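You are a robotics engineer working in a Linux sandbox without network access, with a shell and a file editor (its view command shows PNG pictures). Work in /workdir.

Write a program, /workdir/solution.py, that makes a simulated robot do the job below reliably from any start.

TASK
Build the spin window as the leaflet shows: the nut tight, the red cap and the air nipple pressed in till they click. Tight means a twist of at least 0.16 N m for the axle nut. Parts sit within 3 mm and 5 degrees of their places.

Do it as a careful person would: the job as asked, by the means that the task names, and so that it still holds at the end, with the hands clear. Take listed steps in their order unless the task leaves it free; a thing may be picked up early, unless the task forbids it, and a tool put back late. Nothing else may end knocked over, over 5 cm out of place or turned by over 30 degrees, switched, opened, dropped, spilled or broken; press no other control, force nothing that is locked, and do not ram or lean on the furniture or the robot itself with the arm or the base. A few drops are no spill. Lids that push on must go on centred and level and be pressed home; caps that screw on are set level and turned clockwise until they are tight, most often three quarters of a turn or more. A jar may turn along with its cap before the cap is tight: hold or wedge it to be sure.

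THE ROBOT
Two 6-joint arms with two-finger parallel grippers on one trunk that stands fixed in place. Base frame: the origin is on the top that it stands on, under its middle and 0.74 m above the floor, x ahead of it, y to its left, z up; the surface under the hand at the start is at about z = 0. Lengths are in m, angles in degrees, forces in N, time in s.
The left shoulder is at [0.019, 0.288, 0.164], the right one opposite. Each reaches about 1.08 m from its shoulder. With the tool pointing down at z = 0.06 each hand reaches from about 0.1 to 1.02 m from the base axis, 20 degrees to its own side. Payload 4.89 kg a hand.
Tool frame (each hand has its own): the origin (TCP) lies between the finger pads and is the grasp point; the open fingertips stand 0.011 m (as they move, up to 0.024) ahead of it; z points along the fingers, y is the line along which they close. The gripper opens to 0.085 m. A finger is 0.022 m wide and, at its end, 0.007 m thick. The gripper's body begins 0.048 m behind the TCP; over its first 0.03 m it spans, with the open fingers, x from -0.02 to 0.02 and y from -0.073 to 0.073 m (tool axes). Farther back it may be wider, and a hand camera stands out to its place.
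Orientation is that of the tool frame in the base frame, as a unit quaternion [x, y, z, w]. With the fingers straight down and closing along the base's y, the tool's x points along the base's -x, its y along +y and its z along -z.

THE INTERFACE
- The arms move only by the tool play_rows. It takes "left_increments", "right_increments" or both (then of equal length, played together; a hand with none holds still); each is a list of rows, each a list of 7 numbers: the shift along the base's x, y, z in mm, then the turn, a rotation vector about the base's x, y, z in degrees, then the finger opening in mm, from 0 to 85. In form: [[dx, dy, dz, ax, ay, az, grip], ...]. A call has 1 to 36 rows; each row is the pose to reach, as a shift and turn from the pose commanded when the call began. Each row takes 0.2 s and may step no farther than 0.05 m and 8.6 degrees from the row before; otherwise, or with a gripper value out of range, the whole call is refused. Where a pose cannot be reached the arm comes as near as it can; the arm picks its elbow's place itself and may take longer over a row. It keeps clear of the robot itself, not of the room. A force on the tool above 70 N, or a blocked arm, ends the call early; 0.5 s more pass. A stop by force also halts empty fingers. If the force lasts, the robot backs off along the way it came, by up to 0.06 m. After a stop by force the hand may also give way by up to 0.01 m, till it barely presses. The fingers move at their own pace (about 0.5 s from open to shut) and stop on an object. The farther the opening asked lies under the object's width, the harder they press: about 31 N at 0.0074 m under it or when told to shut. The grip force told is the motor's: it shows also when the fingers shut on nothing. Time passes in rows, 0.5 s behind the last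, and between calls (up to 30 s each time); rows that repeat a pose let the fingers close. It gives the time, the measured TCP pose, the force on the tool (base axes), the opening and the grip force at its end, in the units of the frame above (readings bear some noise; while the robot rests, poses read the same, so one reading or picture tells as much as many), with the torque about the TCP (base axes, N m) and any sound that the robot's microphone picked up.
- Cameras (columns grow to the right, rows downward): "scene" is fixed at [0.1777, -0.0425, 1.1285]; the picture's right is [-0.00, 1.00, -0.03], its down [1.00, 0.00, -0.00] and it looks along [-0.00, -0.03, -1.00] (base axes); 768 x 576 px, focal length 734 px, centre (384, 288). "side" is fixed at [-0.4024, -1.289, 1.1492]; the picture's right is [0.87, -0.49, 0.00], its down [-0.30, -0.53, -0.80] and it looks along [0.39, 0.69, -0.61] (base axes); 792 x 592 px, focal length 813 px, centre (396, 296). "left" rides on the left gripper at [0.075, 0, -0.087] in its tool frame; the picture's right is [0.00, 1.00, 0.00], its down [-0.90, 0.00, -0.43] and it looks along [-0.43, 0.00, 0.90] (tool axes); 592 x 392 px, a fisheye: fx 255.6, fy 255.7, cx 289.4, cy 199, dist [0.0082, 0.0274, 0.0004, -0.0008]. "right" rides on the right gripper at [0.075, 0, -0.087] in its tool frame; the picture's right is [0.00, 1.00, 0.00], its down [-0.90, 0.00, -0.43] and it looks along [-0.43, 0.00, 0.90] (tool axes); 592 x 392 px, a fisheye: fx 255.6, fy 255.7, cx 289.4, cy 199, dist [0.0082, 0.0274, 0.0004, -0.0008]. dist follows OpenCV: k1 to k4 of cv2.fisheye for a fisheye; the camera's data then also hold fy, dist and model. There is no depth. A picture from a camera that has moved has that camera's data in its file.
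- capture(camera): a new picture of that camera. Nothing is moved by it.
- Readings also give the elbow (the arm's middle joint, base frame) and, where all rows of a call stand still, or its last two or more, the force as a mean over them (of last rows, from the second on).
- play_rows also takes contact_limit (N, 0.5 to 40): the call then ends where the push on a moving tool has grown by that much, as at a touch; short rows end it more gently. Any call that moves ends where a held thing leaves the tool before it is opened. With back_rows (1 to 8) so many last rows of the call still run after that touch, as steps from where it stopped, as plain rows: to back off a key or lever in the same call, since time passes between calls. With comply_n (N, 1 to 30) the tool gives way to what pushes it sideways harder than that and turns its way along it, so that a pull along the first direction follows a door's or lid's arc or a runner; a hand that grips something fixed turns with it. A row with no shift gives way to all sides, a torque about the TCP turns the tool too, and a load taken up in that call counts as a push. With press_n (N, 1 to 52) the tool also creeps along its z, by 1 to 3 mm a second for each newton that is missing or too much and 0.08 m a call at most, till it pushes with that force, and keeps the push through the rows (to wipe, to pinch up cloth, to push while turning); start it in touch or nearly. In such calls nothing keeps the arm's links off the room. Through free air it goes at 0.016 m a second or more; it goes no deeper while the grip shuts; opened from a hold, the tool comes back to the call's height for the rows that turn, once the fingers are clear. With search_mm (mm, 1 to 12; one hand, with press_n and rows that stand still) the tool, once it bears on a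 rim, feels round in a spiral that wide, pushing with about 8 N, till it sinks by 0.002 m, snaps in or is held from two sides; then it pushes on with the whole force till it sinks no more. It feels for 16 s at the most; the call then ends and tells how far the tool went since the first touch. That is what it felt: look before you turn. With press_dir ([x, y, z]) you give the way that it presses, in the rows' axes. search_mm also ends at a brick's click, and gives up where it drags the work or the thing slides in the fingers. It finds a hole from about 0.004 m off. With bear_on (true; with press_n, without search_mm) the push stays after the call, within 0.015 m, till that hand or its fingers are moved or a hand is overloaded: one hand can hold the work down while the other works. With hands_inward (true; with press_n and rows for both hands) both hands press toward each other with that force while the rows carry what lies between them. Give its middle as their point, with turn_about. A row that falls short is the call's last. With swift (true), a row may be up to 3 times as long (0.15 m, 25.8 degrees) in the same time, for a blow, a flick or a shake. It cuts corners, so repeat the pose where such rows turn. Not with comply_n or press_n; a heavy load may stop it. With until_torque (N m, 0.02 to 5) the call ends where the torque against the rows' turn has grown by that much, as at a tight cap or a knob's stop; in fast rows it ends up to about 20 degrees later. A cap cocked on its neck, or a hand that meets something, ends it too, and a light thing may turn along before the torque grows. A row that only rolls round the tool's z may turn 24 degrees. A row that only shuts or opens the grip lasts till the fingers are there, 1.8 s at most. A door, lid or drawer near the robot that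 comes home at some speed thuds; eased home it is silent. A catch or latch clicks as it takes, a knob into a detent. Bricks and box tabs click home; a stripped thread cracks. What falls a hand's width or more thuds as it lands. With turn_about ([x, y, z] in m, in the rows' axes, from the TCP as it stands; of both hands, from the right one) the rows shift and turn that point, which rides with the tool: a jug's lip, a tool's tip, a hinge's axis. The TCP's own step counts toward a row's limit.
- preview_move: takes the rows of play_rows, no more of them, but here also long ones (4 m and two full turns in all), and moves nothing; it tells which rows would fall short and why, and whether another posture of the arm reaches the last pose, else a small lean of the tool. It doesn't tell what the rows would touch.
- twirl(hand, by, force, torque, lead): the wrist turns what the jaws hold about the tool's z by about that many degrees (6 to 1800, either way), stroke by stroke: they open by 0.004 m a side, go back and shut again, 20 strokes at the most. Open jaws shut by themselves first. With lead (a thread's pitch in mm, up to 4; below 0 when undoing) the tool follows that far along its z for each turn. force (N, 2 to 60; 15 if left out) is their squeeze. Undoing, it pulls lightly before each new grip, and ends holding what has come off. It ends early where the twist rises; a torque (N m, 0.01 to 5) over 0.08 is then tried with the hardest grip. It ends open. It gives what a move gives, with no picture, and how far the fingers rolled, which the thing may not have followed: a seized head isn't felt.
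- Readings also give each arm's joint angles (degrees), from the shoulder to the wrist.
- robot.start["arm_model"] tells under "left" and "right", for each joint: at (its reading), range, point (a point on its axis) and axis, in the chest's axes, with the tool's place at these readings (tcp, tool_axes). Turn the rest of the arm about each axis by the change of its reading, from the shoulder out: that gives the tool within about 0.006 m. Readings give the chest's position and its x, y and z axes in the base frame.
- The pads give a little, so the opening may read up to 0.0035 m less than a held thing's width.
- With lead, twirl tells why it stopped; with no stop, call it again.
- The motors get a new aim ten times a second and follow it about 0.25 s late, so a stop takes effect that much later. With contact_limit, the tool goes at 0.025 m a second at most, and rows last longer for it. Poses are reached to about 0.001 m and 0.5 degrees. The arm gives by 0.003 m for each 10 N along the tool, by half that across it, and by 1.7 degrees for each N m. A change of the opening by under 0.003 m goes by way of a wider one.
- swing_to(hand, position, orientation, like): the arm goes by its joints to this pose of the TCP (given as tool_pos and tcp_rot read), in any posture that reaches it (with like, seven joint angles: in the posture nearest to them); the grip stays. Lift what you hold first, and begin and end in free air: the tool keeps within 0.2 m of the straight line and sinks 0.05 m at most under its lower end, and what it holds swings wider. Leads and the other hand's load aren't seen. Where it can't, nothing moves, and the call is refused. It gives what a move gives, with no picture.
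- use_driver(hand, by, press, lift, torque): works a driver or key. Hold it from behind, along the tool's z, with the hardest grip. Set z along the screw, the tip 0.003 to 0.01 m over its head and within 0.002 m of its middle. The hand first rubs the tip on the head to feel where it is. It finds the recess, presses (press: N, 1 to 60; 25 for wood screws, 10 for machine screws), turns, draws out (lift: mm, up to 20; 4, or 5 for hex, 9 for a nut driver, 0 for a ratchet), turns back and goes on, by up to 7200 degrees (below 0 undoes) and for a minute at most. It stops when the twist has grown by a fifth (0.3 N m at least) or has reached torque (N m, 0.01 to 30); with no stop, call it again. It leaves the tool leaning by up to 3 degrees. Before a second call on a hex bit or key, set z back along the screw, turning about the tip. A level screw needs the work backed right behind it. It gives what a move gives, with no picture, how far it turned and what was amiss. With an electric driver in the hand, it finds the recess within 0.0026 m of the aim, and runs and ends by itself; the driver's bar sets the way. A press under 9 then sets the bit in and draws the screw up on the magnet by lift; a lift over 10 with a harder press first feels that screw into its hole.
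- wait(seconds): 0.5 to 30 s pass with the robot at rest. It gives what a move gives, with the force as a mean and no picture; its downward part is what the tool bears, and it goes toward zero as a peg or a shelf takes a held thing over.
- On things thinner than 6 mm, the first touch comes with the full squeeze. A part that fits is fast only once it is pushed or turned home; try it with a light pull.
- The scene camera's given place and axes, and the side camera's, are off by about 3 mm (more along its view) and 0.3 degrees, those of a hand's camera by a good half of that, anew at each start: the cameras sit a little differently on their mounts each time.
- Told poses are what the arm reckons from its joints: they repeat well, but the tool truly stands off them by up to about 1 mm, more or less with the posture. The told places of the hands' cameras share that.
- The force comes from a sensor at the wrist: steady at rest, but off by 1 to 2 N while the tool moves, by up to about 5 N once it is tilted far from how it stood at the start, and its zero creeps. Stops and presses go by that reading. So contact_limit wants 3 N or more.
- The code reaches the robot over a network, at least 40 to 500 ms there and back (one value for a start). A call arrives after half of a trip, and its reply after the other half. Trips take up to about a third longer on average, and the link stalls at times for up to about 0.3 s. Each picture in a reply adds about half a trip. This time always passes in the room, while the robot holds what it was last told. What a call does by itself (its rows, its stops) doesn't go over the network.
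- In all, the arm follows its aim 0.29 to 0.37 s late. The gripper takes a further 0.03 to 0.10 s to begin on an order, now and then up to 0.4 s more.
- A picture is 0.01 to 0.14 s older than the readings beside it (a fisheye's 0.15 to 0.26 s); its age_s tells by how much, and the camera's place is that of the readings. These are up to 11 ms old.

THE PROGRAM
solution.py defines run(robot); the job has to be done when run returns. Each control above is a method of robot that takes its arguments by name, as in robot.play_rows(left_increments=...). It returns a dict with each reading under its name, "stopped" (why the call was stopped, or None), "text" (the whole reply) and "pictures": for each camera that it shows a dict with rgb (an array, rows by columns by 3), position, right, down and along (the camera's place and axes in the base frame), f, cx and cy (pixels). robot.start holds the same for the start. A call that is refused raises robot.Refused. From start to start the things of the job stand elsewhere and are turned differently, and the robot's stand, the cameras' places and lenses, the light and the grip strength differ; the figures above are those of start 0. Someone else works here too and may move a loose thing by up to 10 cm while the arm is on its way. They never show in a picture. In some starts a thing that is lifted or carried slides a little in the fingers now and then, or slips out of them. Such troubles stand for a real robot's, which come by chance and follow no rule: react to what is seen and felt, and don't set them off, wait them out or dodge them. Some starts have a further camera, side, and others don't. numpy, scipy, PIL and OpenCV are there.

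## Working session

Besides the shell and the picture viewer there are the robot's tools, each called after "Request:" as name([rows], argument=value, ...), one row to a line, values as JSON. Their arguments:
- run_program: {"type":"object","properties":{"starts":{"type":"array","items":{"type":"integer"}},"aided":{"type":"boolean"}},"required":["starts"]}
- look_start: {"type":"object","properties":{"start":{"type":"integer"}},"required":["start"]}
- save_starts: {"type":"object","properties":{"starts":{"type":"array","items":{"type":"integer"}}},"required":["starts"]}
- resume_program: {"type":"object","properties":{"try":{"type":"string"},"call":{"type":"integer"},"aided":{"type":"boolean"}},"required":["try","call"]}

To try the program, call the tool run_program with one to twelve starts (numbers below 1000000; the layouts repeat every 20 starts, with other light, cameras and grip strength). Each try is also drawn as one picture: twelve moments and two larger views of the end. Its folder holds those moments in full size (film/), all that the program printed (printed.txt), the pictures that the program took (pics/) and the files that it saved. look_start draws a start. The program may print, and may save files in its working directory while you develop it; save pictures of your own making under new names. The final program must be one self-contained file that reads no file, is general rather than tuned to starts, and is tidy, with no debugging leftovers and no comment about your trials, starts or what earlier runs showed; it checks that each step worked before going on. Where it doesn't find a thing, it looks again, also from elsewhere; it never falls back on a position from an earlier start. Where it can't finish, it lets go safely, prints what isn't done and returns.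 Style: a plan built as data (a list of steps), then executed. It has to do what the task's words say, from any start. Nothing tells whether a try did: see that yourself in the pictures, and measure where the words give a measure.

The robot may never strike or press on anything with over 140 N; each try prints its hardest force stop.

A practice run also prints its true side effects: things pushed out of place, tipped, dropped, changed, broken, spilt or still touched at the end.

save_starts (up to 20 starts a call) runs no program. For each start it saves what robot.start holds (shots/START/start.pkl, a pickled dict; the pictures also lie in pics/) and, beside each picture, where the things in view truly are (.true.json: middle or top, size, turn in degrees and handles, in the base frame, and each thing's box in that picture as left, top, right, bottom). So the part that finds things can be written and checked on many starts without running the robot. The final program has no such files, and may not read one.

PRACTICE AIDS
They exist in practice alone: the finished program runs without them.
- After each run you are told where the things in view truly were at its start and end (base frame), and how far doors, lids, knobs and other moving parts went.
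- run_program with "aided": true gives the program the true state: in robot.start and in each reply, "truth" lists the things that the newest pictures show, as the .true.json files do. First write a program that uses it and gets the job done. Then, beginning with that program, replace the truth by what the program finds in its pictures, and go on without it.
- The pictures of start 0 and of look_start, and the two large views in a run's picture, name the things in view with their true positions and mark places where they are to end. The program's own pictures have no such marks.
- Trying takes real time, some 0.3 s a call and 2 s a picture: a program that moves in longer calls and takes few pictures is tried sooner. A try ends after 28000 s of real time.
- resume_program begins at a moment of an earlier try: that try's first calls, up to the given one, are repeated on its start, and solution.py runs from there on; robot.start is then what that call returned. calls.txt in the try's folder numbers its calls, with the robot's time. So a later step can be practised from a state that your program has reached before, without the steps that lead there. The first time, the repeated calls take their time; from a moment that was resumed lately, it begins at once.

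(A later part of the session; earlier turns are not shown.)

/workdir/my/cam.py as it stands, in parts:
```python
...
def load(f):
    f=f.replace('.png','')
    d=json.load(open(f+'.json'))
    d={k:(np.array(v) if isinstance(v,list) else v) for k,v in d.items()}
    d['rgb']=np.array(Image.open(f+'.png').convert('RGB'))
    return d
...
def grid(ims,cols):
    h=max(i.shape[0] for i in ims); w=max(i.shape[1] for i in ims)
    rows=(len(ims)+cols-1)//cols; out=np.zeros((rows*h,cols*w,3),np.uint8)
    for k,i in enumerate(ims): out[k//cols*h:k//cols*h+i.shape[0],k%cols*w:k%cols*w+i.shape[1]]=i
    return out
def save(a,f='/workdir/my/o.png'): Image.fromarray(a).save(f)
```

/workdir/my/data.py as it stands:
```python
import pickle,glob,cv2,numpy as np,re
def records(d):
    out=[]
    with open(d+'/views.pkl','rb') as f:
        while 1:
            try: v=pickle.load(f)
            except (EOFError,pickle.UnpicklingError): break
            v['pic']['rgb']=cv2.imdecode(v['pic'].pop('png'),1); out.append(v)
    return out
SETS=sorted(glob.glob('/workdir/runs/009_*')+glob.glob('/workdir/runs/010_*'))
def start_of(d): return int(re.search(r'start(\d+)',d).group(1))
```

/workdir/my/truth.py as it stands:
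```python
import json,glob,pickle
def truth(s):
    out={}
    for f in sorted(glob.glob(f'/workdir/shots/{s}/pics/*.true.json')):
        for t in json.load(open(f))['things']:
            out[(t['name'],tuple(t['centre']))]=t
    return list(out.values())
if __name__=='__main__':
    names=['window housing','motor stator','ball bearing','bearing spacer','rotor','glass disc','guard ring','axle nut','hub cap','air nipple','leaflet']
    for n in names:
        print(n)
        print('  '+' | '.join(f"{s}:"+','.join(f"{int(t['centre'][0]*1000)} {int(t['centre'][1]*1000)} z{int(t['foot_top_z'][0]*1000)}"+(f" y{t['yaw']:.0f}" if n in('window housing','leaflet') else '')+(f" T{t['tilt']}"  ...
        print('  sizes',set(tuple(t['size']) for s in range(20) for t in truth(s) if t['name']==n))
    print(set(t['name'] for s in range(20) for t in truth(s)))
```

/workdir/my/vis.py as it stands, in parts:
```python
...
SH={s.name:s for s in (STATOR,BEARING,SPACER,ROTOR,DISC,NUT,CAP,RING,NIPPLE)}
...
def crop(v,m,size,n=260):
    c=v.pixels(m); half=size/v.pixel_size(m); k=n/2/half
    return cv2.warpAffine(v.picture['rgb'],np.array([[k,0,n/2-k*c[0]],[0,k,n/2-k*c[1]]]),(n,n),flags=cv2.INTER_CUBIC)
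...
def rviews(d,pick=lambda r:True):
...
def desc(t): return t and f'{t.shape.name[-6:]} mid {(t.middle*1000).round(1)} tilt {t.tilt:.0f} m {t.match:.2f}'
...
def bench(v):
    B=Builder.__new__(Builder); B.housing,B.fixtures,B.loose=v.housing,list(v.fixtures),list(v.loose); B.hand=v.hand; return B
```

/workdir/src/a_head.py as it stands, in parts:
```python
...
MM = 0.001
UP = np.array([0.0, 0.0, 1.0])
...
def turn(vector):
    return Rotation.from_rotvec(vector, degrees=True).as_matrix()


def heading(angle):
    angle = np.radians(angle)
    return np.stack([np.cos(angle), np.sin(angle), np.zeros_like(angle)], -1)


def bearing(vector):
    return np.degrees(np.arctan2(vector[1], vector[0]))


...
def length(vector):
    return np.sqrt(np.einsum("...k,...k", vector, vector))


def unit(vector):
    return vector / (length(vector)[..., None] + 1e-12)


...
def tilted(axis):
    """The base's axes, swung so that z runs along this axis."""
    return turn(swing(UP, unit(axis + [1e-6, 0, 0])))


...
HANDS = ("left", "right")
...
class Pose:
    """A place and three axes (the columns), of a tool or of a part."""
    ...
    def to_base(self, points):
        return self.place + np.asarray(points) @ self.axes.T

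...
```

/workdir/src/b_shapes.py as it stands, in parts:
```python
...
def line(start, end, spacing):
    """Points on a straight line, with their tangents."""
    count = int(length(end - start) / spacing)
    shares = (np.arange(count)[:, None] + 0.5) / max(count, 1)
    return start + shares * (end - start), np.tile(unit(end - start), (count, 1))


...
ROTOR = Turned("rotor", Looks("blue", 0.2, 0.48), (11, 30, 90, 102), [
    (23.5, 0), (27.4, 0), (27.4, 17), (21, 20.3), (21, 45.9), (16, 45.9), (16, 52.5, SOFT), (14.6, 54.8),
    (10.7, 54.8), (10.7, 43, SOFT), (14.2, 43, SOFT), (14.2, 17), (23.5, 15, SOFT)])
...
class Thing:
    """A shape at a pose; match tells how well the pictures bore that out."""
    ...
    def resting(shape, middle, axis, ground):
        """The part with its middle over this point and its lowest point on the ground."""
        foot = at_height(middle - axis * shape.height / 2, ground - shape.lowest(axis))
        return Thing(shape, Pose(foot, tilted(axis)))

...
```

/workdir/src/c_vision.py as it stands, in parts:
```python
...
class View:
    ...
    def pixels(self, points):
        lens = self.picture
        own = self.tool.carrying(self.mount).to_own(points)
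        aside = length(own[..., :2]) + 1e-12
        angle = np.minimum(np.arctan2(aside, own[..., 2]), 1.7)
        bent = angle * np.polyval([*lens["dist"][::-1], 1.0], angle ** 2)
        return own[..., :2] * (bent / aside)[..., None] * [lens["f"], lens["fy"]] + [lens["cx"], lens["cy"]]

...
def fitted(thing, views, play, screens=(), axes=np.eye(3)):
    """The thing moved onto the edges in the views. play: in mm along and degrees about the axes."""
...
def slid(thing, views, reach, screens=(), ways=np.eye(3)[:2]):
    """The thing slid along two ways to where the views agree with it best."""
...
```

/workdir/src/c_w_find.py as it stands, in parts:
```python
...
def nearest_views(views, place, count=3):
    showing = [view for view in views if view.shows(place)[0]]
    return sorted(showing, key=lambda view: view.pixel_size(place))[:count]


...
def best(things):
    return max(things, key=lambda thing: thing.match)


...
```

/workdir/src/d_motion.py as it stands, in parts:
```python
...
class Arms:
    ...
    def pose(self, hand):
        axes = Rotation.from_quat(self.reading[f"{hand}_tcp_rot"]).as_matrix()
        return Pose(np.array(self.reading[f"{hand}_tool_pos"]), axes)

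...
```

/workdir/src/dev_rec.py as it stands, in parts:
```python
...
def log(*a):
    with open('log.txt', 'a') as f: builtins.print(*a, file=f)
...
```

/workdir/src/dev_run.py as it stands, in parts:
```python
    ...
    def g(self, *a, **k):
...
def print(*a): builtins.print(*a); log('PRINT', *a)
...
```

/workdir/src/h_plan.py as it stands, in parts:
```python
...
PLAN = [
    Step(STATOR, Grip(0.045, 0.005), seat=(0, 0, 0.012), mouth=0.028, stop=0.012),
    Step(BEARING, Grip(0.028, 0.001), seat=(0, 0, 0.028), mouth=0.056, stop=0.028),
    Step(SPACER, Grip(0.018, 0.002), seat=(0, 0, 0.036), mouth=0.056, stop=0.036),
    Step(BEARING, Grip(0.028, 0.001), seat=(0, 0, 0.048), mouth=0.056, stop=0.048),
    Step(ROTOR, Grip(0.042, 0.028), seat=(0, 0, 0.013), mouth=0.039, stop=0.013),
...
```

```bash
cd /workdir; cat > my/lg.sh <<'E'
#!/bin/bash
# lg.sh run from to : condensed log
sed -n "$2,$3p" /workdir/runs/$1/log.txt | grep -v -E "capture|preview every|wait |>look_round|>update_part|^ +!|>line_up|>lower|<pick|>correction|>measure_h" | sed -E "s/head pan, tilt: \[[^]]*\]//; s/; the commanded pose is now the measured one//; s/ Tz [-0-9.]+//; s/  +/ /g" | cut -c1-${4:-190}
E
chmod +x my/lg.sh; grep -n -E "PRINT|>do" runs/013_start62/log.txt | cut -c1-150 | head -50
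```

```text
168: >do motor stator
241: >do ball bearing
315: >do bearing spacer
388: >do ball bearing
461: >do rotor
503:PRINT Trying again, as the left arm was stopped (stopped in row 12 (left hand): the held thing left the tool; the commanded pose is now the measur
532:PRINT Trying again, as the rotor was found elsewhere.
566:PRINT Trying again, as the rotor has to be stood up and taken anew.
577:PRINT Trying again, as the left arm was stopped (stopped in row 13 (left hand): the held thing left the tool; the commanded pose is now the measur
735:PRINT Trying again, as the rotor was found elsewhere.
768:PRINT Trying again, as the fingers met something beside the rotor.
802:PRINT Trying again, as the fingers met something beside the rotor.
838:PRINT Trying again, as the fingers met something beside the rotor.
990:PRINT Trying again, as the rotor was found elsewhere.
1024:PRINT Trying again, as the rotor is not in the fingers.
1026:PRINT GAVE UP the rotor could not be fitted
1030: >do glass disc
1108:PRINT Trying again, as the glass disc is not seen on its seat.
1183: >do axle nut
1218:PRINT Trying again, as the axle nut is not in the fingers.
1260:PRINT DROPPED axle nut foot [246.57 -86.37  87.87] tilt 0.4 m 0.00
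1264:PRINT Trying again, as the axle nut is not in the fingers.
1304:PRINT Trying again, as the axle nut was found elsewhere.
1349:PRINT Trying again, as the axle nut was found elsewhere.
1379:PRINT Trying again, as the axle nut was found elsewhere.
1413:PRINT Trying again, as the axle nut has to be stood up and taken anew.
1610: >do hub cap
1651:PRINT DROPPED hub cap foot [ 209.32 -135.99  101.03] tilt 0.4 m 0.00
1655:PRINT Trying again, as the hub cap is not in the fingers.
1742: >do guard ring
1817: >do air nipple
1855:PRINT DROPPED air nipple foot [331.06  10.39 109.21] tilt 0.3 m 0.00
1859:PRINT Trying again, as the air nipple is not in the fingers.
1948:PRINT The spin window is built.
```

```bash
cd /workdir; my/lg.sh 013_start62 503 1026 | grep -E "TRUE rotor|SEEN|PRINT|>search|<search|>find|contact_limit|<update|>put_down" | cut -c1-170 | head -90
```

```text
PRINT Trying again, as the left arm was stopped (stopped in row 12 (left hand): the held thing left the tool).
 TRUE rotor [302.0, 121.0, 33.0] [-0.002, 0.067] tilt 103 yaw 91.0
 SEEN 3 rotor foot [225.71 38.33 49. ] tilt 0.0 m 0.06 c 0.00 | [245.74 87.85 43. ] tilt 101.2 m 0.23 c 0.00
 >search rotor 
 >find rotor 
 SEEN 3 rotor foot [300.81 114.24 0.01] tilt 0.0 m 0.22 c 0.33 | [310.01 146.96 38.5 ] tilt 103.5 m 0.52 c 0.49
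 <search rotor foot [310.01 146.96 38.5 ] tilt 103.5 m 0.52 
PRINT Trying again, as the rotor was found elsewhere.
 SEEN 3 rotor foot [295.39 114.21 -0. ] tilt 0.0 m 0.14 c 0.35 | [309.44 146.84 37.69] tilt 102.6 m 0.61 c 0.48
 <update_part rotor foot [309.44 146.84 37.69] tilt 102.6 m 0.61
 SEEN 4 rotor foot [296.63 113.89 0.01] tilt 0.0 m 0.15 c 0.33 | [309.58 146.75 38.42] tilt 102.6 m 0.64 c 0.46
 <update_part rotor foot [309.58 146.75 38.42] tilt 102.6 m 0.64
 #288 t=422.4 play l 18x[10.3, 34.9, -55.4, -0.0, 0.1, -0.2, 58.0] {'contact_limit': 4.0} -> [296.7, 104.0, 45.4] F [-1.1, -0.3, 0.5] g 58.0 0.1
PRINT Trying again, as the rotor has to be stood up and taken anew.
 >put_down
PRINT Trying again, as the left arm was stopped (stopped in row 13 (left hand): the held thing left the tool).
 TRUE rotor [213.0, 74.0, 25.0] [-0.011, 0.06] tilt 103 yaw 82.0
 SEEN 3 rotor foot [287.75 30.94 12. ] tilt 0.0 m 0.09 c 0.00 | [285.49 52.24 42.4 ] tilt 91.1 m 0.25 c 0.00
 >search rotor 
 >find rotor 
 SEEN 3 rotor foot [223.45 71.8 -0. ] tilt 0.0 m 0.20 c 0.30 | [216.06 38.36 28.9 ] tilt 100.2 m 0.29 c 0.32
 SEEN 3 rotor foot [212.83 -15.07 11.99] tilt 0.0 m 0.29 c 0.00 | [209.18 -17.78 10.39] tilt 4.9 m 0.33 c 0.00
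 SEEN 3 rotor foot [293.02 -18.99 24. ] tilt 0.0 m 0.11 c 0.00 | [261.72 -19.77 36.95] tilt 98.8 m 0.18 c 0.00
 SEEN 3 rotor foot [212.83 -15.07 11.99] tilt 0.0 m 0.29 c 0.00 | [209.18 -17.78 10.39] tilt 4.9 m 0.33 c 0.00
 SEEN 3 rotor foot [293.02 -18.99 24. ] tilt 0.0 m 0.11 c 0.00 | [261.72 -19.77 36.95] tilt 98.8 m 0.18 c 0.00
 >find rotor 
 SEEN 3 rotor foot [220.33 68.86 -0. ] tilt 0.0 m 0.14 c 0.32 | [215.65 45.38 35.99] tilt 89.5 m 0.35 c 0.32
 SEEN 3 rotor foot [195.44 -19.07 56. ] tilt 0.0 m 0.13 c 0.00 | [181.89 -28.74 23.39] tilt 31.9 m 0.32 c 0.00
 SEEN 3 rotor foot [292.25 -16.01 12. ] tilt 0.0 m 0.19 c 0.00 | [260.59 -14.71 34.29] tilt 97.5 m 0.32 c 0.00
 SEEN 3 rotor foot [208.94 -13.24 12. ] tilt 0.0 m 0.34 c 0.00 | [213.33 -24.07 7.3 ] tilt 3.7 m 0.35 c 0.00
 SEEN 3 rotor foot [222.83 -7.9 25. ] tilt 0.0 m 0.06 c 0.00 | [211.73 -14.06 22.95] tilt 1.9 m 0.31 c 0.00
 SEEN 3 rotor foot [195.44 -19.07 56. ] tilt 0.0 m 0.13 c 0.00 | [181.89 -28.74 23.39] tilt 31.9 m 0.32 c 0.00
 SEEN 3 rotor foot [292.25 -16.01 12. ] tilt 0.0 m 0.19 c 0.00 | [260.59 -14.71 34.29] tilt 97.5 m 0.32 c 0.00
 SEEN 3 rotor foot [208.94 -13.24 12. ] tilt 0.0 m 0.34 c 0.00 | [213.33 -24.07 7.3 ] tilt 3.7 m 0.35 c 0.00
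 SEEN 3 rotor foot [222.83 -7.9 25. ] tilt 0.0 m 0.06 c 0.00 | [211.73 -14.06 22.95] tilt 1.9 m 0.31 c 0.00
 >find rotor 
 SEEN 3 rotor foot [201.79 75.65 0.01] tilt 0.0 m 0.20 c 0.35 | [219.36 93.08 38.89] tilt 98.7 m 0.27 c 0.36
 SEEN 3 rotor foot [287.99 -9.22 12. ] tilt 0.0 m 0.13 c 0.00 | [258.97 -10.08 41.66] tilt 89.4 m 0.18 c 0.00
 SEEN 3 rotor foot [175.7 -10.32 12. ] tilt 0.0 m 0.09 c 0.00 | [140.1 -10.39 42.24] tilt 99.2 m 0.36 c 0.00
 SEEN 2 rotor foot [195.36 -51.34 12. ] tilt 0.0 m -0.03 c 0.00 | [195.85 -24.03 42.49] tilt 96.5 m 0.21 c 0.00
 SEEN 3 rotor foot [218.85 -16.65 12.01] tilt 0.0 m 0.14 c 0.00 | [208.42 -11.94 10.1 ] tilt 3.1 m 0.25 c 0.00
 SEEN 3 rotor foot [287.99 -9.22 12. ] tilt 0.0 m 0.13 c 0.00 | [258.97 -10.08 41.66] tilt 89.4 m 0.18 c 0.00
 SEEN 3 rotor foot [175.7 -10.32 12. ] tilt 0.0 m 0.09 c 0.00 | [140.1 -10.39 42.24] tilt 99.2 m 0.36 c 0.00
 SEEN 2 rotor foot [195.36 -51.34 12. ] tilt 0.0 m -0.03 c 0.00 | [195.85 -24.03 42.49] tilt 96.5 m 0.21 c 0.00
 SEEN 3 rotor foot [218.85 -16.65 12.01] tilt 0.0 m 0.14 c 0.00 | [208.42 -11.94 10.1 ] tilt 3.1 m 0.25 c 0.00
 >find rotor 
 SEEN 2 rotor foot [221.94 67.05 0. ] tilt 0.0 m 0.20 c 0.49 | [216.22 39.22 27.74] tilt 93.6 m 0.37 c 0.52
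 SEEN 2 rotor foot [288.74 -43.74 68. ] tilt 0.0 m 0.10 c 0.00 | [316.02 -25.16 61.01] tilt 98.2 m 0.33 c 0.00
 SEEN 3 rotor foot [205.87 -42.34 24.99] tilt 0.0 m 0.13 c 0.00 | [205.83 -25.09 39.49] tilt 90.9 m 0.21 c 0.00
 SEEN 3 rotor foot [175. -22.6 12. ] tilt 0.0 m 0.02 c 0.00 | [197.62 -21.91 39.35] tilt 91.5 m 0.25 c 0.00
 SEEN 2 rotor foot [219.33 -17.88 12.01] tilt 0.0 m 0.17 c 0.00 | [206.97 -24.62 11.04] tilt 1.1 m 0.29 c 0.00
 SEEN 3 rotor foot [215.5 -21.7 11.99] tilt 0.0 m 0.27 c 0.00 | [213.72 -19.47 6.44] tilt 0.4 m 0.32 c 0.00
 SEEN 2 rotor foot [244.39 -27.16 49.01] tilt 0.0 m 0.13 c 0.00 | [282.85 -36.18 41.55] tilt 84.8 m 0.20 c 0.00
 SEEN 2 rotor foot [288.74 -43.74 68. ] tilt 0.0 m 0.10 c 0.00 | [316.02 -25.16 61.01] tilt 98.2 m 0.33 c 0.00
 SEEN 3 rotor foot [205.87 -42.34 24.99] tilt 0.0 m 0.13 c 0.00 | [205.83 -25.09 39.49] tilt 90.9 m 0.21 c 0.00
 SEEN 3 rotor foot [175. -22.6 12. ] tilt 0.0 m 0.02 c 0.00 | [197.62 -21.91 39.35] tilt 91.5 m 0.25 c 0.00
 SEEN 2 rotor foot [219.33 -17.88 12.01] tilt 0.0 m 0.17 c 0.00 | [206.97 -24.62 11.04] tilt 1.1 m 0.29 c 0.00
 SEEN 3 rotor foot [215.5 -21.7 11.99] tilt 0.0 m 0.27 c 0.00 | [213.72 -19.47 6.44] tilt 0.4 m 0.32 c 0.00
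 SEEN 2 rotor foot [244.39 -27.16 49.01] tilt 0.0 m 0.13 c 0.00 | [282.85 -36.18 41.55] tilt 84.8 m 0.20 c 0.00
 >find rotor 
 SEEN 4 rotor foot [211.12 83.45 0.01] tilt 0.0 m 0.18 c 0.28 | [186.29 76.77 30.54] tilt 102.8 m 0.61 c 0.33
 <search rotor foot [186.29 76.77 30.54] tilt 102.8 m 0.61 
PRINT Trying again, as the rotor was found elsewhere.
 SEEN 3 rotor foot [203.33 75.43 0. ] tilt 0.0 m 0.15 c 0.38 | [186.87 77.5 29.52] tilt 102.6 m 0.67 c 0.43
 <update_part rotor foot [186.87 77.5 29.52] tilt 102.6 m 0.67
 SEEN 4 rotor foot [203.44 76.6 0.01] tilt 0.0 m 0.15 c 0.40 | [186.89 77.92 29.39] tilt 102.3 m 0.66 c 0.45
 <update_part rotor foot [186.89 77.92 29.39] tilt 102.3 m 0.66
 #420 t=637.7 play l 18x[-2.4, -31.5, -57.8, 0.4, -0.3, 0.0, 58.0] {'contact_limit': 4.0} -> [221.8, 84.2, 41.6] F [0.1, -0.9, -1.1] g 58.5 0.0 stopped in row 18 (left ha
PRINT Trying again, as the fingers met something beside the rotor.
 SEEN 3 rotor foot [203.15 76.17 0. ] tilt 0.0 m 0.15 c 0.38 | [186.23 77.63 33.37] tilt 101.7 m 0.48 c 0.42
 <update_part rotor foot [186.23 77.63 33.37] tilt 101.7 m 0.48
 SEEN 4 rotor foot [199.98 75.3 -0. ] tilt 0.0 m 0.14 c 0.38 | [186.95 77.91 29.71] tilt 102.6 m 0.67 c 0.45
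 <update_part rotor foot [186.95 77.91 29.71] tilt 102.6 m 0.67
 #440 t=671.6 play l 19x[-4.2, -36.7, -59.2, -0.0, 0.2, -0.0, 58.0] {'contact_limit': 4.0} -> [221.4, 85.2, 42.8] F [1.1, -1.5, -0.3] g 58.0 0.1 stopped in row 19 (left h
PRINT Trying again, as the fingers met something beside the rotor.
 SEEN 3 rotor foot [205.24 75.31 8. ] tilt 0.0 m 0.15 c 0.38 | [186.81 77.53 29.84] tilt 102.6 m 0.66 c 0.44
 <update_part rotor foot [186.81 77.53 29.84] tilt 102.6 m 0.66
 SEEN 4 rotor foot [203.41 76.64 0.02] tilt 0.0 m 0.14 c 0.41 | [186.84 77.77 29.82] tilt 102.4 m 0.66 c 0.45
 <update_part rotor foot [186.84 77.77 29.82] tilt 102.4 m 0.66
 #460 t=705.3 play l 18x[-1.8, -32.0, -57.8, 0.1, -0.3, -0.1, 58.0] {'contact_limit': 4.0} -> [222.5, 84.1, 41.5] F [0.6, -1.7, 0.0] g 58.0 0.1 stopped in row 18 (left ha
PRINT Trying again, as the fingers met something beside the rotor.
 SEEN 3 rotor foot [203.24 76.36 0.01] tilt 0.0 m 0.15 c 0.38 | [216.66 37.14 29.58] tilt 104.1 m 0.27 c 0.32
 >search rotor 
 >find rotor 
 SEEN 3 rotor foot [205.54 75.3 8. ] tilt 0.0 m 0.15 c 0.37 | [186.24 77.41 33.65] tilt 101.9 m 0.48 c 0.41
 SEEN 3 rotor foot [210.07 -13.63 11.99] tilt 0.0 m 0.30 c 0.00 | [210.56 -16.64 11.61] tilt 3.3 m 0.32 c 0.00
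 SEEN 2 rotor foot [282.94 -6.05 12. ] tilt 0.0 m 0.18 c 0.00 | [258.81 -19.18 37.79] tilt 102.5 m 0.23 c 0.00
 SEEN 3 rotor foot [210.07 -13.63 11.99] tilt 0.0 m 0.30 c 0.00 | [210.56 -16.64 11.61] tilt 3.3 m 0.32 c 0.00
 SEEN 2 rotor foot [282.94 -6.05 12. ] tilt 0.0 m 0.18 c 0.00 | [258.81 -19.18 37.79] tilt 102.5 m 0.23 c 0.00
 >find rotor 
```

```bash
cd /workdir; grep -n "#420 \|#440 \|#460 " runs/013_start62/log.txt | cut -c100-400; cat > my/t16.py <<'E'
from vis import *
V=rviews('013_start62',lambda r:r['n'] in range(395,470))
print([(v.n,v.tag[-20:]) for v in V])
T=Thing.resting(ROTOR,np.array([.213,.074,0]),turn(102.6*heading(82.))@UP,0)
print(T.foot,T.axis)
ims=[crop(v,T.middle,0.06,330) for v in V[:9]]
save(grid(ims,3))
E
cd my; grep -n "def grid" -A12 cam.py; python t16.py
```

```text
221.8, 84.2, 41.6] F [0.1, -0.9, -1.1] Tz -0.04 g 58.5 0.0 stopped in row 18 (left hand): touch
[221.4, 85.2, 42.8] F [1.1, -1.5, -0.3] Tz -0.09 g 58.0 0.1 stopped in row 19 (left hand): touch
[222.5, 84.1, 41.5] F [0.6, -1.7, 0.0] Tz -0.05 g 58.0 0.1 stopped in row 18 (left hand): touch
28:def grid(ims,cols):
29-    h=max(i.shape[0] for i in ims); w=max(i.shape[1] for i in ims)
30-    rows=(len(ims)+cols-1)//cols; out=np.zeros((rows*h,cols*w,3),np.uint8)
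31-    for k,i in enumerate(ims): out[k//cols*h:k//cols*h+i.shape[0],k%cols*w:k%cols*w+i.shape[1]]=i
32-    return out
33-def save(a,f='/workdir/my/o.png'): Image.fromarray(a).save(f)
[(397, 'e/update_part/search'), (401, 'e/update_part/search'), (405, 'do/place/look_round'), (409, 'do/place/look_round'), (413, 'do/place/look_round'), (418, 'do/place/pick'), (425, 'do/place/look_round'), (429, 'do/place/look_round'), (433, 'do/place/look_round'), (438, 'do/place/pick'), (445, 'do/place/look_round'), (449, 'do/place/look_round'), (453, 'do/place/look_round'), (458, 'do/place/pick'), (465, 'do/place/look_round'), (469, 'do/place/look_round')]
[0.19 0.08 0.03] [ 0.97 -0.14 -0.22]
```

View /workdir/my/o.png

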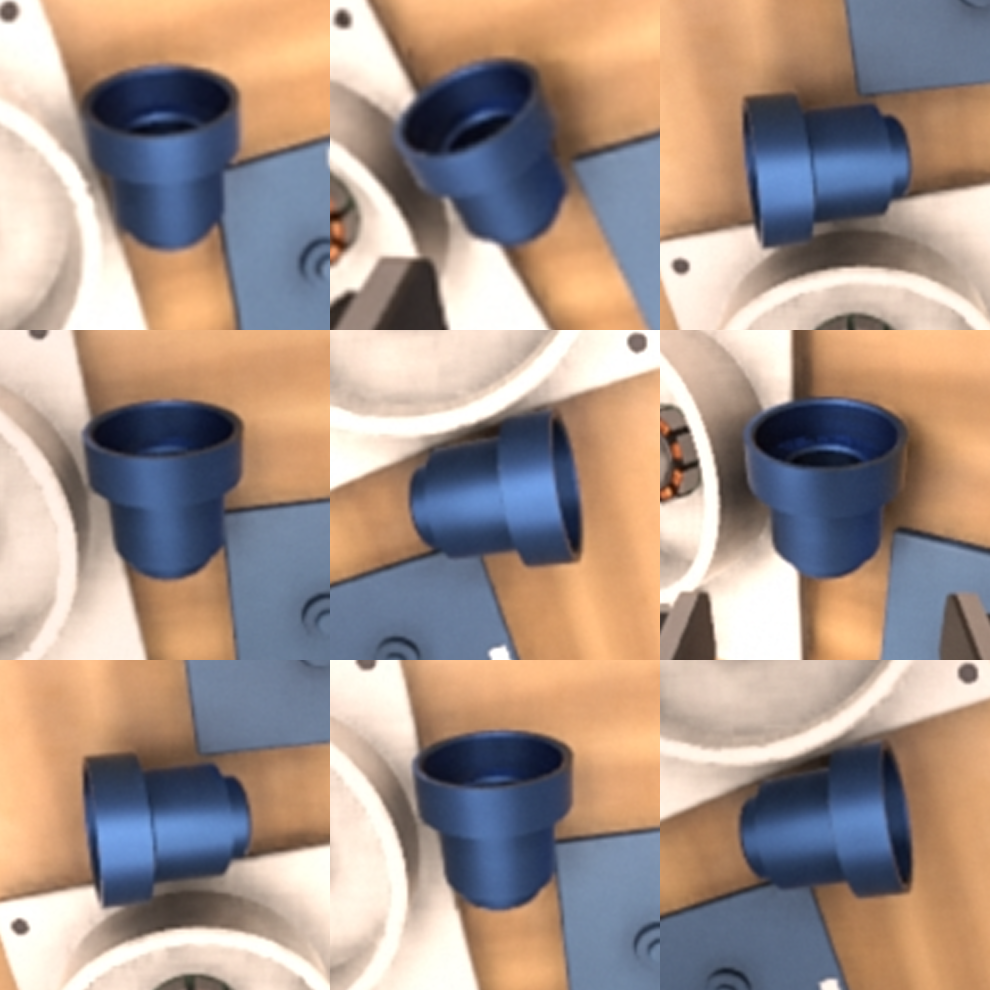

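```bash
cd /workdir; cat > my/t17.py <<'E'
from vis import *
# list of distinct fallen states per run
import collections
cases=[]
for s in sys.argv[1:]:
    recs=list(records('/workdir/runs/'+s))
    st=collections.OrderedDict()
    for r in recs:
        if r['hand'] not in HANDS or not r['state'] or r['state']['held']: continue
        for t in r['truth'] or []:
            if t['name'] in SH and t['name']!='window housing' and t.get('tilt',0)>17:
                k=(t['name'],tuple(np.round(np.array(t['centre'])*1000).astype(int).tolist()),t['tilt'],t['yaw'])
                if np.hypot(*(np.array(t['centre'])-r['reading'][r['hand']+'_tool_pos'])[:2])<0.12: st.setdefault(k,[]).append(r['n'])
    for k,v in st.items(): print(s[-2:],k,len(v),v[0],v[-1])
E
cd my; python t17.py 013_start{60,62,65,68,70,72}
```

```text
60 ('axle nut', (182, -220, 21), 75, -76.0) 4 387 400
60 ('axle nut', (102, -144, 12), 73, -81.0) 7 413 438
60 ('hub cap', (111, -22, 18), 90, -58.0) 5 586 612
60 ('guard ring', (263, -150, 41), 19, -16.0) 7 702 727
60 ('air nipple', (172, -80, 7), 90, 171.0) 35 779 943
62 ('rotor', (302, 121, 33), 103, 91.0) 7 261 286
62 ('rotor', (213, 74, 25), 103, 82.0) 38 305 578
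62 ('rotor', (213, 72, 24), 103, 81.0) 23 623 1014
62 ('axle nut', (283, -134, 13), 73, 157.0) 8 716 771
65 ('axle nut', (76, -114, 12), 73, 152.0) 4 354 367
65 ('air nipple', (368, -70, 19), 90, -164.0) 15 636 697
65 ('air nipple', (340, 249, 9), 101, -35.0) 4 711 724
65 ('air nipple', (340, 250, 9), 101, -36.0) 8 733 764
65 ('air nipple', (341, 250, 9), 101, -35.0) 8 771 802
68 ('axle nut', (428, -17, 12), 73, -74.0) 5 412 994
68 ('hub cap', (141, -107, 9), 180, 75.0) 7 582 607
68 ('hub cap', (234, -29, 81), 180, 27.0) 21 639 791
68 ('glass disc', (233, -25, 77), 36, 122.0) 1 848 848
68 ('hub cap', (227, 10, 59), 143, 21.0) 1 848 848
68 ('glass disc', (234, -26, 76), 30, 121.0) 10 879 998
68 ('hub cap', (226, 11, 61), 148, 23.0) 10 879 998
68 ('air nipple', (255, 13, 61), 65, -139.0) 10 879 998
70 ('hub cap', (202, -159, 9), 180, -101.0) 7 475 500
70 ('hub cap', (165, -98, 9), 180, 149.0) 4 528 541
70 ('hub cap', (164, -72, 9), 180, 75.0) 4 573 586
70 ('hub cap', (165, -98, 9), 180, -10.0) 4 614 627
70 ('hub cap', (165, -98, 9), 180, -85.0) 4 655 668
70 ('hub cap', (165, -98, 9), 180, -154.0) 4 696 709
70 ('hub cap', (165, -98, 9), 180, 127.0) 4 737 750
70 ('hub cap', (164, -98, 9), 180, 56.0) 4 778 791
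72 ('hub cap', (235, -23, 9), 180, -106.0) 7 515 540
72 ('hub cap', (164, -22, 9), 180, 116.0) 4 568 581
72 ('hub cap', (165, -22, 9), 180, 78.0) 4 609 622
72 ('hub cap', (164, -20, 9), 180, 65.0) 4 650 663
72 ('hub cap', (165, -22, 9), 180, 49.0) 4 691 704
72 ('hub cap', (165, -22, 9), 180, 11.0) 4 732 745
72 ('hub cap', (166, -22, 9), 180, -26.0) 8 773 804
```

```bash
cd /workdir/my; cat > t16.py <<'E'
from vis import *
C=[('013_start70',(528,541),(165,-98,9),0.03),('013_start60',(586,612),(111,-22,18),0.03),('013_start60',(779,805),(172,-80,7),0.035),('013_start65',(636,660),(368,-70,19),0.035),('013_start68',(879,915),(245,0,61),0.08)]
ims=[]
for d,(a,b),c,s in C:
    V=rviews(d,lambda r:a<=r['n']<=b); c=np.array(c)/1000
    V=nearest_views(V,c,4); print([(v.n) for v in V])
    ims+=[crop(v,c,s,230) for v in (V*4)[:4]]
save(grid(ims,4))
E
python t16.py
```

```text
[541, 528, 536, 532]
[612, 606, 602, 598]
[779, 801, 797, 793]
[636, 648, 656, 652]
[887, 883, 879, 899]
```

View /workdir/my/o.png

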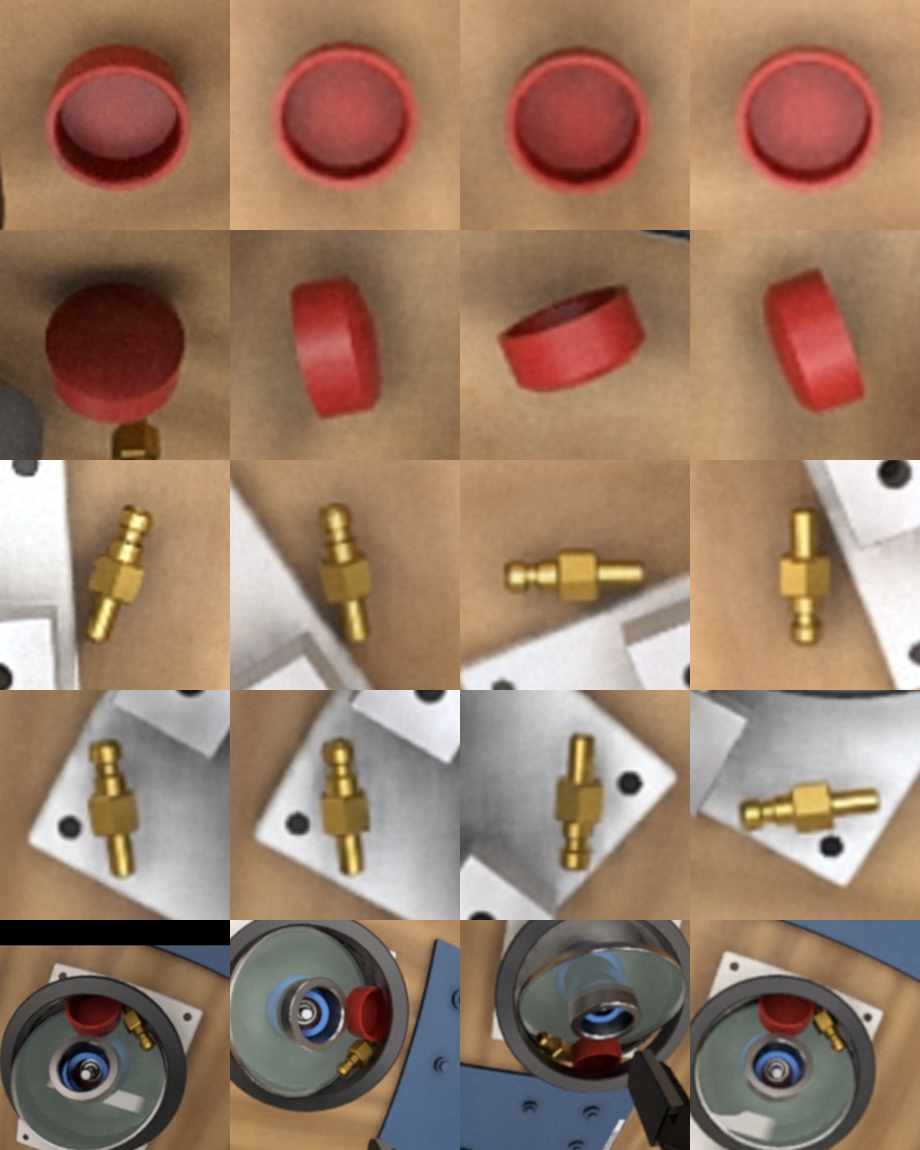

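```bash
cd /workdir/my; cat > mkfallen.py <<'E'
from vis import *
import collections
# states of parts that were looked at from near by, with a reference pose
def states(s):
    recs=[r for r in records('/workdir/runs/'+s) if r['hand'] in HANDS and r['state'] and r['state']['housing'] and not r['state']['held']]
    st=collections.OrderedDict(); first={}
    for r in recs:
        for t in r['truth'] or []:
            if t['name'] in SH and t['name']!='window housing':
                k=(t['name'],tuple(np.round(np.array(t['centre'])*1000).astype(int).tolist()),t['tilt'])
                if 'survey' in r['tag']: first[k]=1
                elif np.hypot(*(np.array(t['centre'])-r['reading'][r['hand']+'_tool_pos'])[:2])<0.09 and 'look_round' in r['tag']: st.setdefault(k,[]).append(r['n'])
    return {k:v for k,v in st.items() if k not in first and len(v)>=2}
if __name__=='__main__':
    f='/workdir/my/fallen.pkl'; out=pickle.load(open(f,'rb')) if os.path.exists(f) else []
    for s in sys.argv[1:]:
        out=[o for o in out if o[0]!=s]
        for (name,c,tilt),ns in states(s).items():
            sh=SH[name]; c=np.array(c)/1000
            V=nearest_views(rviews(s,lambda r:r['n'] in ns),c,3)
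            if len(V)<2: continue
            if tilt<3 and any(length(V[0].housing.pose.to_base(st.seat)+sh.middle-c)<0.012 for st in PLAN if st.shape is sh): continue
            B=bench(V[0]); scr=[t for t in B.work]
            G=[Thing(sh,Pose(c-ax*sh.height/2,tilted(ax))) for ax in [turn(tilt*w)@UP for w in heading(np.arange(0.,360,6 if tilt%180 else 360))]]
            G=sorted([slid(g,V,0.003,scr) for g in G],key=lambda g:-g.match)[:4]
            T=best([fitted(g,V,(1,1,.5,3,3,3),scr) for g in G])
            print(s[-2:],name[-6:],(c*1000).round(),tilt,desc(T),'hd %.0f'%bearing(T.axis),[v.n for v in V],flush=True)
            out.append((s,name,c,tilt,T.pose.place,T.pose.axes,[v.n for v in V],ns))
    pickle.dump(out,open(f,'wb'))
E
python mkfallen.py 013_start{60,62,65,68,70,72}
```

```text
60 le nut [ 182. -220.   21.] 75 le nut mid [ 181.6 -219.4   20.9] tilt 76 m 0.54 hd 150 [391, 387, 395]
60 le nut [ 102. -144.   12.] 73 le nut mid [ 102.3 -144.2   12. ] tilt 74 m 0.49 hd -38 [429, 433, 425]
60 le nut [140.  75.  16.] 0 le nut mid [139.5  74.4  15.7] tilt 2 m 0.85 hd 25 [461, 457, 453]
60 ub cap [111. -22.  18.] 90 ub cap mid [110.6 -22.2  17.9] tilt 90 m 0.67 hd 31 [606, 602, 598]
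60 ub cap [190.  99.  20.] 11 ub cap mid [190.3  98.8  19.8] tilt 11 m 0.90 hd -95 [637, 629, 633]
60 d ring [ 263. -150.   41.] 19 d ring mid [ 263.3 -149.6   41. ] tilt 19 m 0.86 hd -103 [702, 706, 718]
60 nipple [172. -80.   7.] 90 nipple mid [171.3 -80.9   7.1] tilt 90 m 0.38 hd -98 [779, 818, 892]
62 rotor [302. 121.  33.] 103 rotor mid [301.8 121.2  31.9] tilt 103 m 0.61 hd -107 [281, 273, 277]
62 rotor [213.  74.  25.] 103 rotor mid [213.5  74.3  24. ] tilt 103 m 0.73 hd -7 [453, 469, 429]
62 rotor [213.  72.  24.] 103 rotor mid [212.   71.6  23. ] tilt 102 m 0.68 hd -6 [754, 750, 746]
62 s disc [208. -20.  34.] 0 s disc mid [206.7 -20.2  34.1] tilt 1 m 0.69 hd 64 [627, 631, 635]
62 s disc [210. -19.  34.] 0 s disc mid [208.  -19.3  34.3] tilt 2 m 0.70 hd 107 [746, 736, 750]
62 le nut [ 283. -134.   13.] 73 le nut mid [ 282.  -134.5   13.1] tilt 74 m 0.44 hd -97 [716, 766, 762]
62 le nut [ 340. -149.   16.] 0 le nut mid [ 338.9 -149.4   15.6] tilt 1 m 0.82 hd 24 [801, 805, 797]
62 ub cap [ 209. -136.    9.] 0 ub cap mid [ 209.  -136.3    8.8] tilt 0 m 0.87 hd 163 [940, 932, 936]
62 nipple [418.  93.  29.] 0 nipple mid [417.   92.7  28.9] tilt 1 m 0.59 hd 141 [1026, 1018, 1022]
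62 nipple [332.  11.  21.] 0 nipple mid [331.8  11.1  21.2] tilt 1 m 0.60 hd -162 [1053, 1049, 1045]
65 s disc [260. -80.  71.] 16 s disc mid [259.7 -79.4  71.1] tilt 14 m 0.74 hd -155 [342, 350, 346]
65 le nut [  76. -114.   12.] 73 le nut mid [  76.7 -112.9   12.1] tilt 74 m 0.56 hd -69 [358, 362, 354]
65 le nut [141.   1.  16.] 0 le nut mid [140.4   1.4  15.5] tilt 2 m 0.87 hd 6 [389, 385, 381]
65 ub cap [ 267. -219.    9.] 0 ub cap mid [ 267.6 -217.8    8.8] tilt 0 m 0.86 hd -129 [533, 541, 537]
65 nipple [368. -70.  19.] 90 nipple mid [368.3 -69.1  19.1] tilt 91 m 0.53 hd -73 [636, 688, 648]
65 nipple [340. 249.   9.] 101 nipple mid [341.8 249.8   8.6] tilt 101 m 0.37 hd 93 [715, 711, 719]
65 nipple [340. 250.   9.] 101 nipple mid [340.  250.5   8.7] tilt 99 m 0.40 hd 92 [733, 751, 759]
65 nipple [341. 250.   9.] 101 nipple mid [340.3 250.8   8.7] tilt 100 m 0.37 hd 93 [789, 771, 797]
68 rotor [175. 182.  35.] 0 rotor mid [175.5 182.3  34.9] tilt 0 m 0.73 hd -136 [303, 307, 311]
68 ub cap [ 141. -107.    9.] 180 ub cap mid [ 140.4 -107.8    9. ] tilt 177 m 0.80 hd 160 [590, 602, 594]
68 ub cap [234. -29.  81.] 180 ub cap mid [233.4 -28.7  81.3] tilt 179 m 0.85 hd -98 [687, 663, 759]
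68 s disc [234. -26.  76.] 30 s disc mid [234.5 -26.5  75.1] tilt 30 m 0.72 hd 103 [883, 887, 879]
68 d ring [235. -31.  62.] 8 d ring mid [235.5 -31.2  61.6] tilt 9 m 0.79 hd -86 [883, 887, 879]
68 ub cap [226.  11.  61.] 148 ub cap mid [226.6  10.8  61.3] tilt 149 m 0.50 hd -77 [883, 879, 899]
68 nipple [255.  13.  61.] 65 nipple mid [255.8  13.   60.6] tilt 67 m 0.36 hd -40 [887, 883, 879]
70 le nut [ 437. -312.   24.] 0 le nut mid [ 438.1 -310.5   23.6] tilt 3 m 0.78 hd -100 [317, 313, 321]
70 le nut [ 364. -193.   28.] 0 le nut mid [ 365.  -192.    27.5] tilt 2 m 0.64 hd -162 [344, 340, 348]
70 ub cap [ 202. -159.    9.] 180 ub cap mid [ 202.4 -158.5    9.3] tilt 180 m 0.77 hd -72 [479, 487, 491]
70 ub cap [165. -98.   9.] 180 ub cap mid [165.  -97.1   9.5] tilt 180 m 0.79 hd -105 [528, 696, 741]
70 ub cap [164. -72.   9.] 180 ub cap mid [164.6 -71.4   8.6] tilt 179 m 0.79 hd -40 [577, 573, 581]
70 ub cap [164. -98.   9.] 180 ub cap mid [165.  -97.9   8.9] tilt 179 m 0.80 hd -24 [782, 778, 786]
70 nipple [354. -24.  33.] 0 nipple mid [354.2 -23.6  33.1] tilt 1 m 0.65 hd -179 [890, 894, 886]
72 rotor [415. 380.  33.] 13 rotor mid [414.8 379.5  32.8] tilt 13 m 0.76 hd 51 [250, 246, 242]
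72 rotor [383. 283.  35.] 0 rotor mid [383.7 282.6  34.7] tilt 0 m 0.81 hd 149 [284, 280, 288]
72 le nut [249.  79.  50.] 0 le nut mid [249.2  80.7  50.4] tilt 5 m 0.60 hd -92 [383, 391, 387]
72 ub cap [235. -23.   9.] 180 ub cap mid [235.5 -22.9   9.4] tilt 179 m 0.80 hd 56 [519, 523, 531]
72 ub cap [164. -22.   9.] 180 ub cap mid [164.4 -22.3   9.1] tilt 179 m 0.81 hd -32 [568, 572, 576]
72 ub cap [165. -22.   9.] 180 ub cap mid [165.3 -22.4   9.2] tilt 179 m 0.80 hd -78 [691, 695, 732]
72 ub cap [164. -20.   9.] 180 ub cap mid [164.3 -20.3   8.8] tilt 180 m 0.80 hd 5 [650, 654, 658]
72 ub cap [166. -22.   9.] 180 ub cap mid [165.9 -22.    9.4] tilt 179 m 0.81 hd -72 [773, 791, 777]
72 d ring [ 271. -252.   20.] 0 d ring mid [ 271.1 -252.    20.3] tilt 0 m 0.89 hd -36 [869, 877, 873]
72 nipple [222. 124.  21.] 0 nipple mid [222.4 123.3  21. ] tilt 0 m 0.66 hd -73 [938, 942, 934]
```

```bash
cd /workdir/my; cat > t16.py <<'E'
from vis import *
F=pickle.load(open('fallen.pkl','rb'))
def rect(v,T,hw,z0,z1,k):
    side=unit(np.cross(T.axis,v.eye-T.middle)); 
    z,r=np.meshgrid(np.arange(z1,z0,-1/k),np.arange(-hw,hw,1/k),indexing='ij')
    P=T.foot+z[...,None]*MM*T.axis+r[...,None]*MM*side
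    im=cv2.remap(v.picture['rgb'],v.pixels(P).astype(np.float32),None,cv2.INTER_CUBIC)
    for s in (1,):
        pts=np.array([[(hw+s*r/MM)*k,(z1-z/MM)*k] for r,z in T.shape.corners]).round().astype(np.int32); cv2.polylines(im,[pts],False,(0,255,0))
    for zz in range(0,z1,5): cv2.line(im,(0,int((z1-zz)*k)),(12,int((z1-zz)*k)),(0,0,255))
    return im
rows=[]
for name,hw,z1,k in (('air nipple',11,45,10),('axle nut',18,35,6.1)):
    ims=[]
    for s,n,c,tilt,p,a,ns,alln in F:
        if n!=name or tilt<66: continue
        T=Thing(SH[n],Pose(p,a)); V=rviews(s,lambda r:r['n'] in alln)
        V.sort(key=lambda v:abs(unit(v.eye-T.middle)@T.axis)); ims.append(rect(V[0],T,hw,-3,z1,k))
    rows.append(grid(ims,5))
w=min(r.shape[1] for r in rows); save(np.vstack([r[:,:w] for r in rows]))
E
python t16.py
```

```text
(no output)
```

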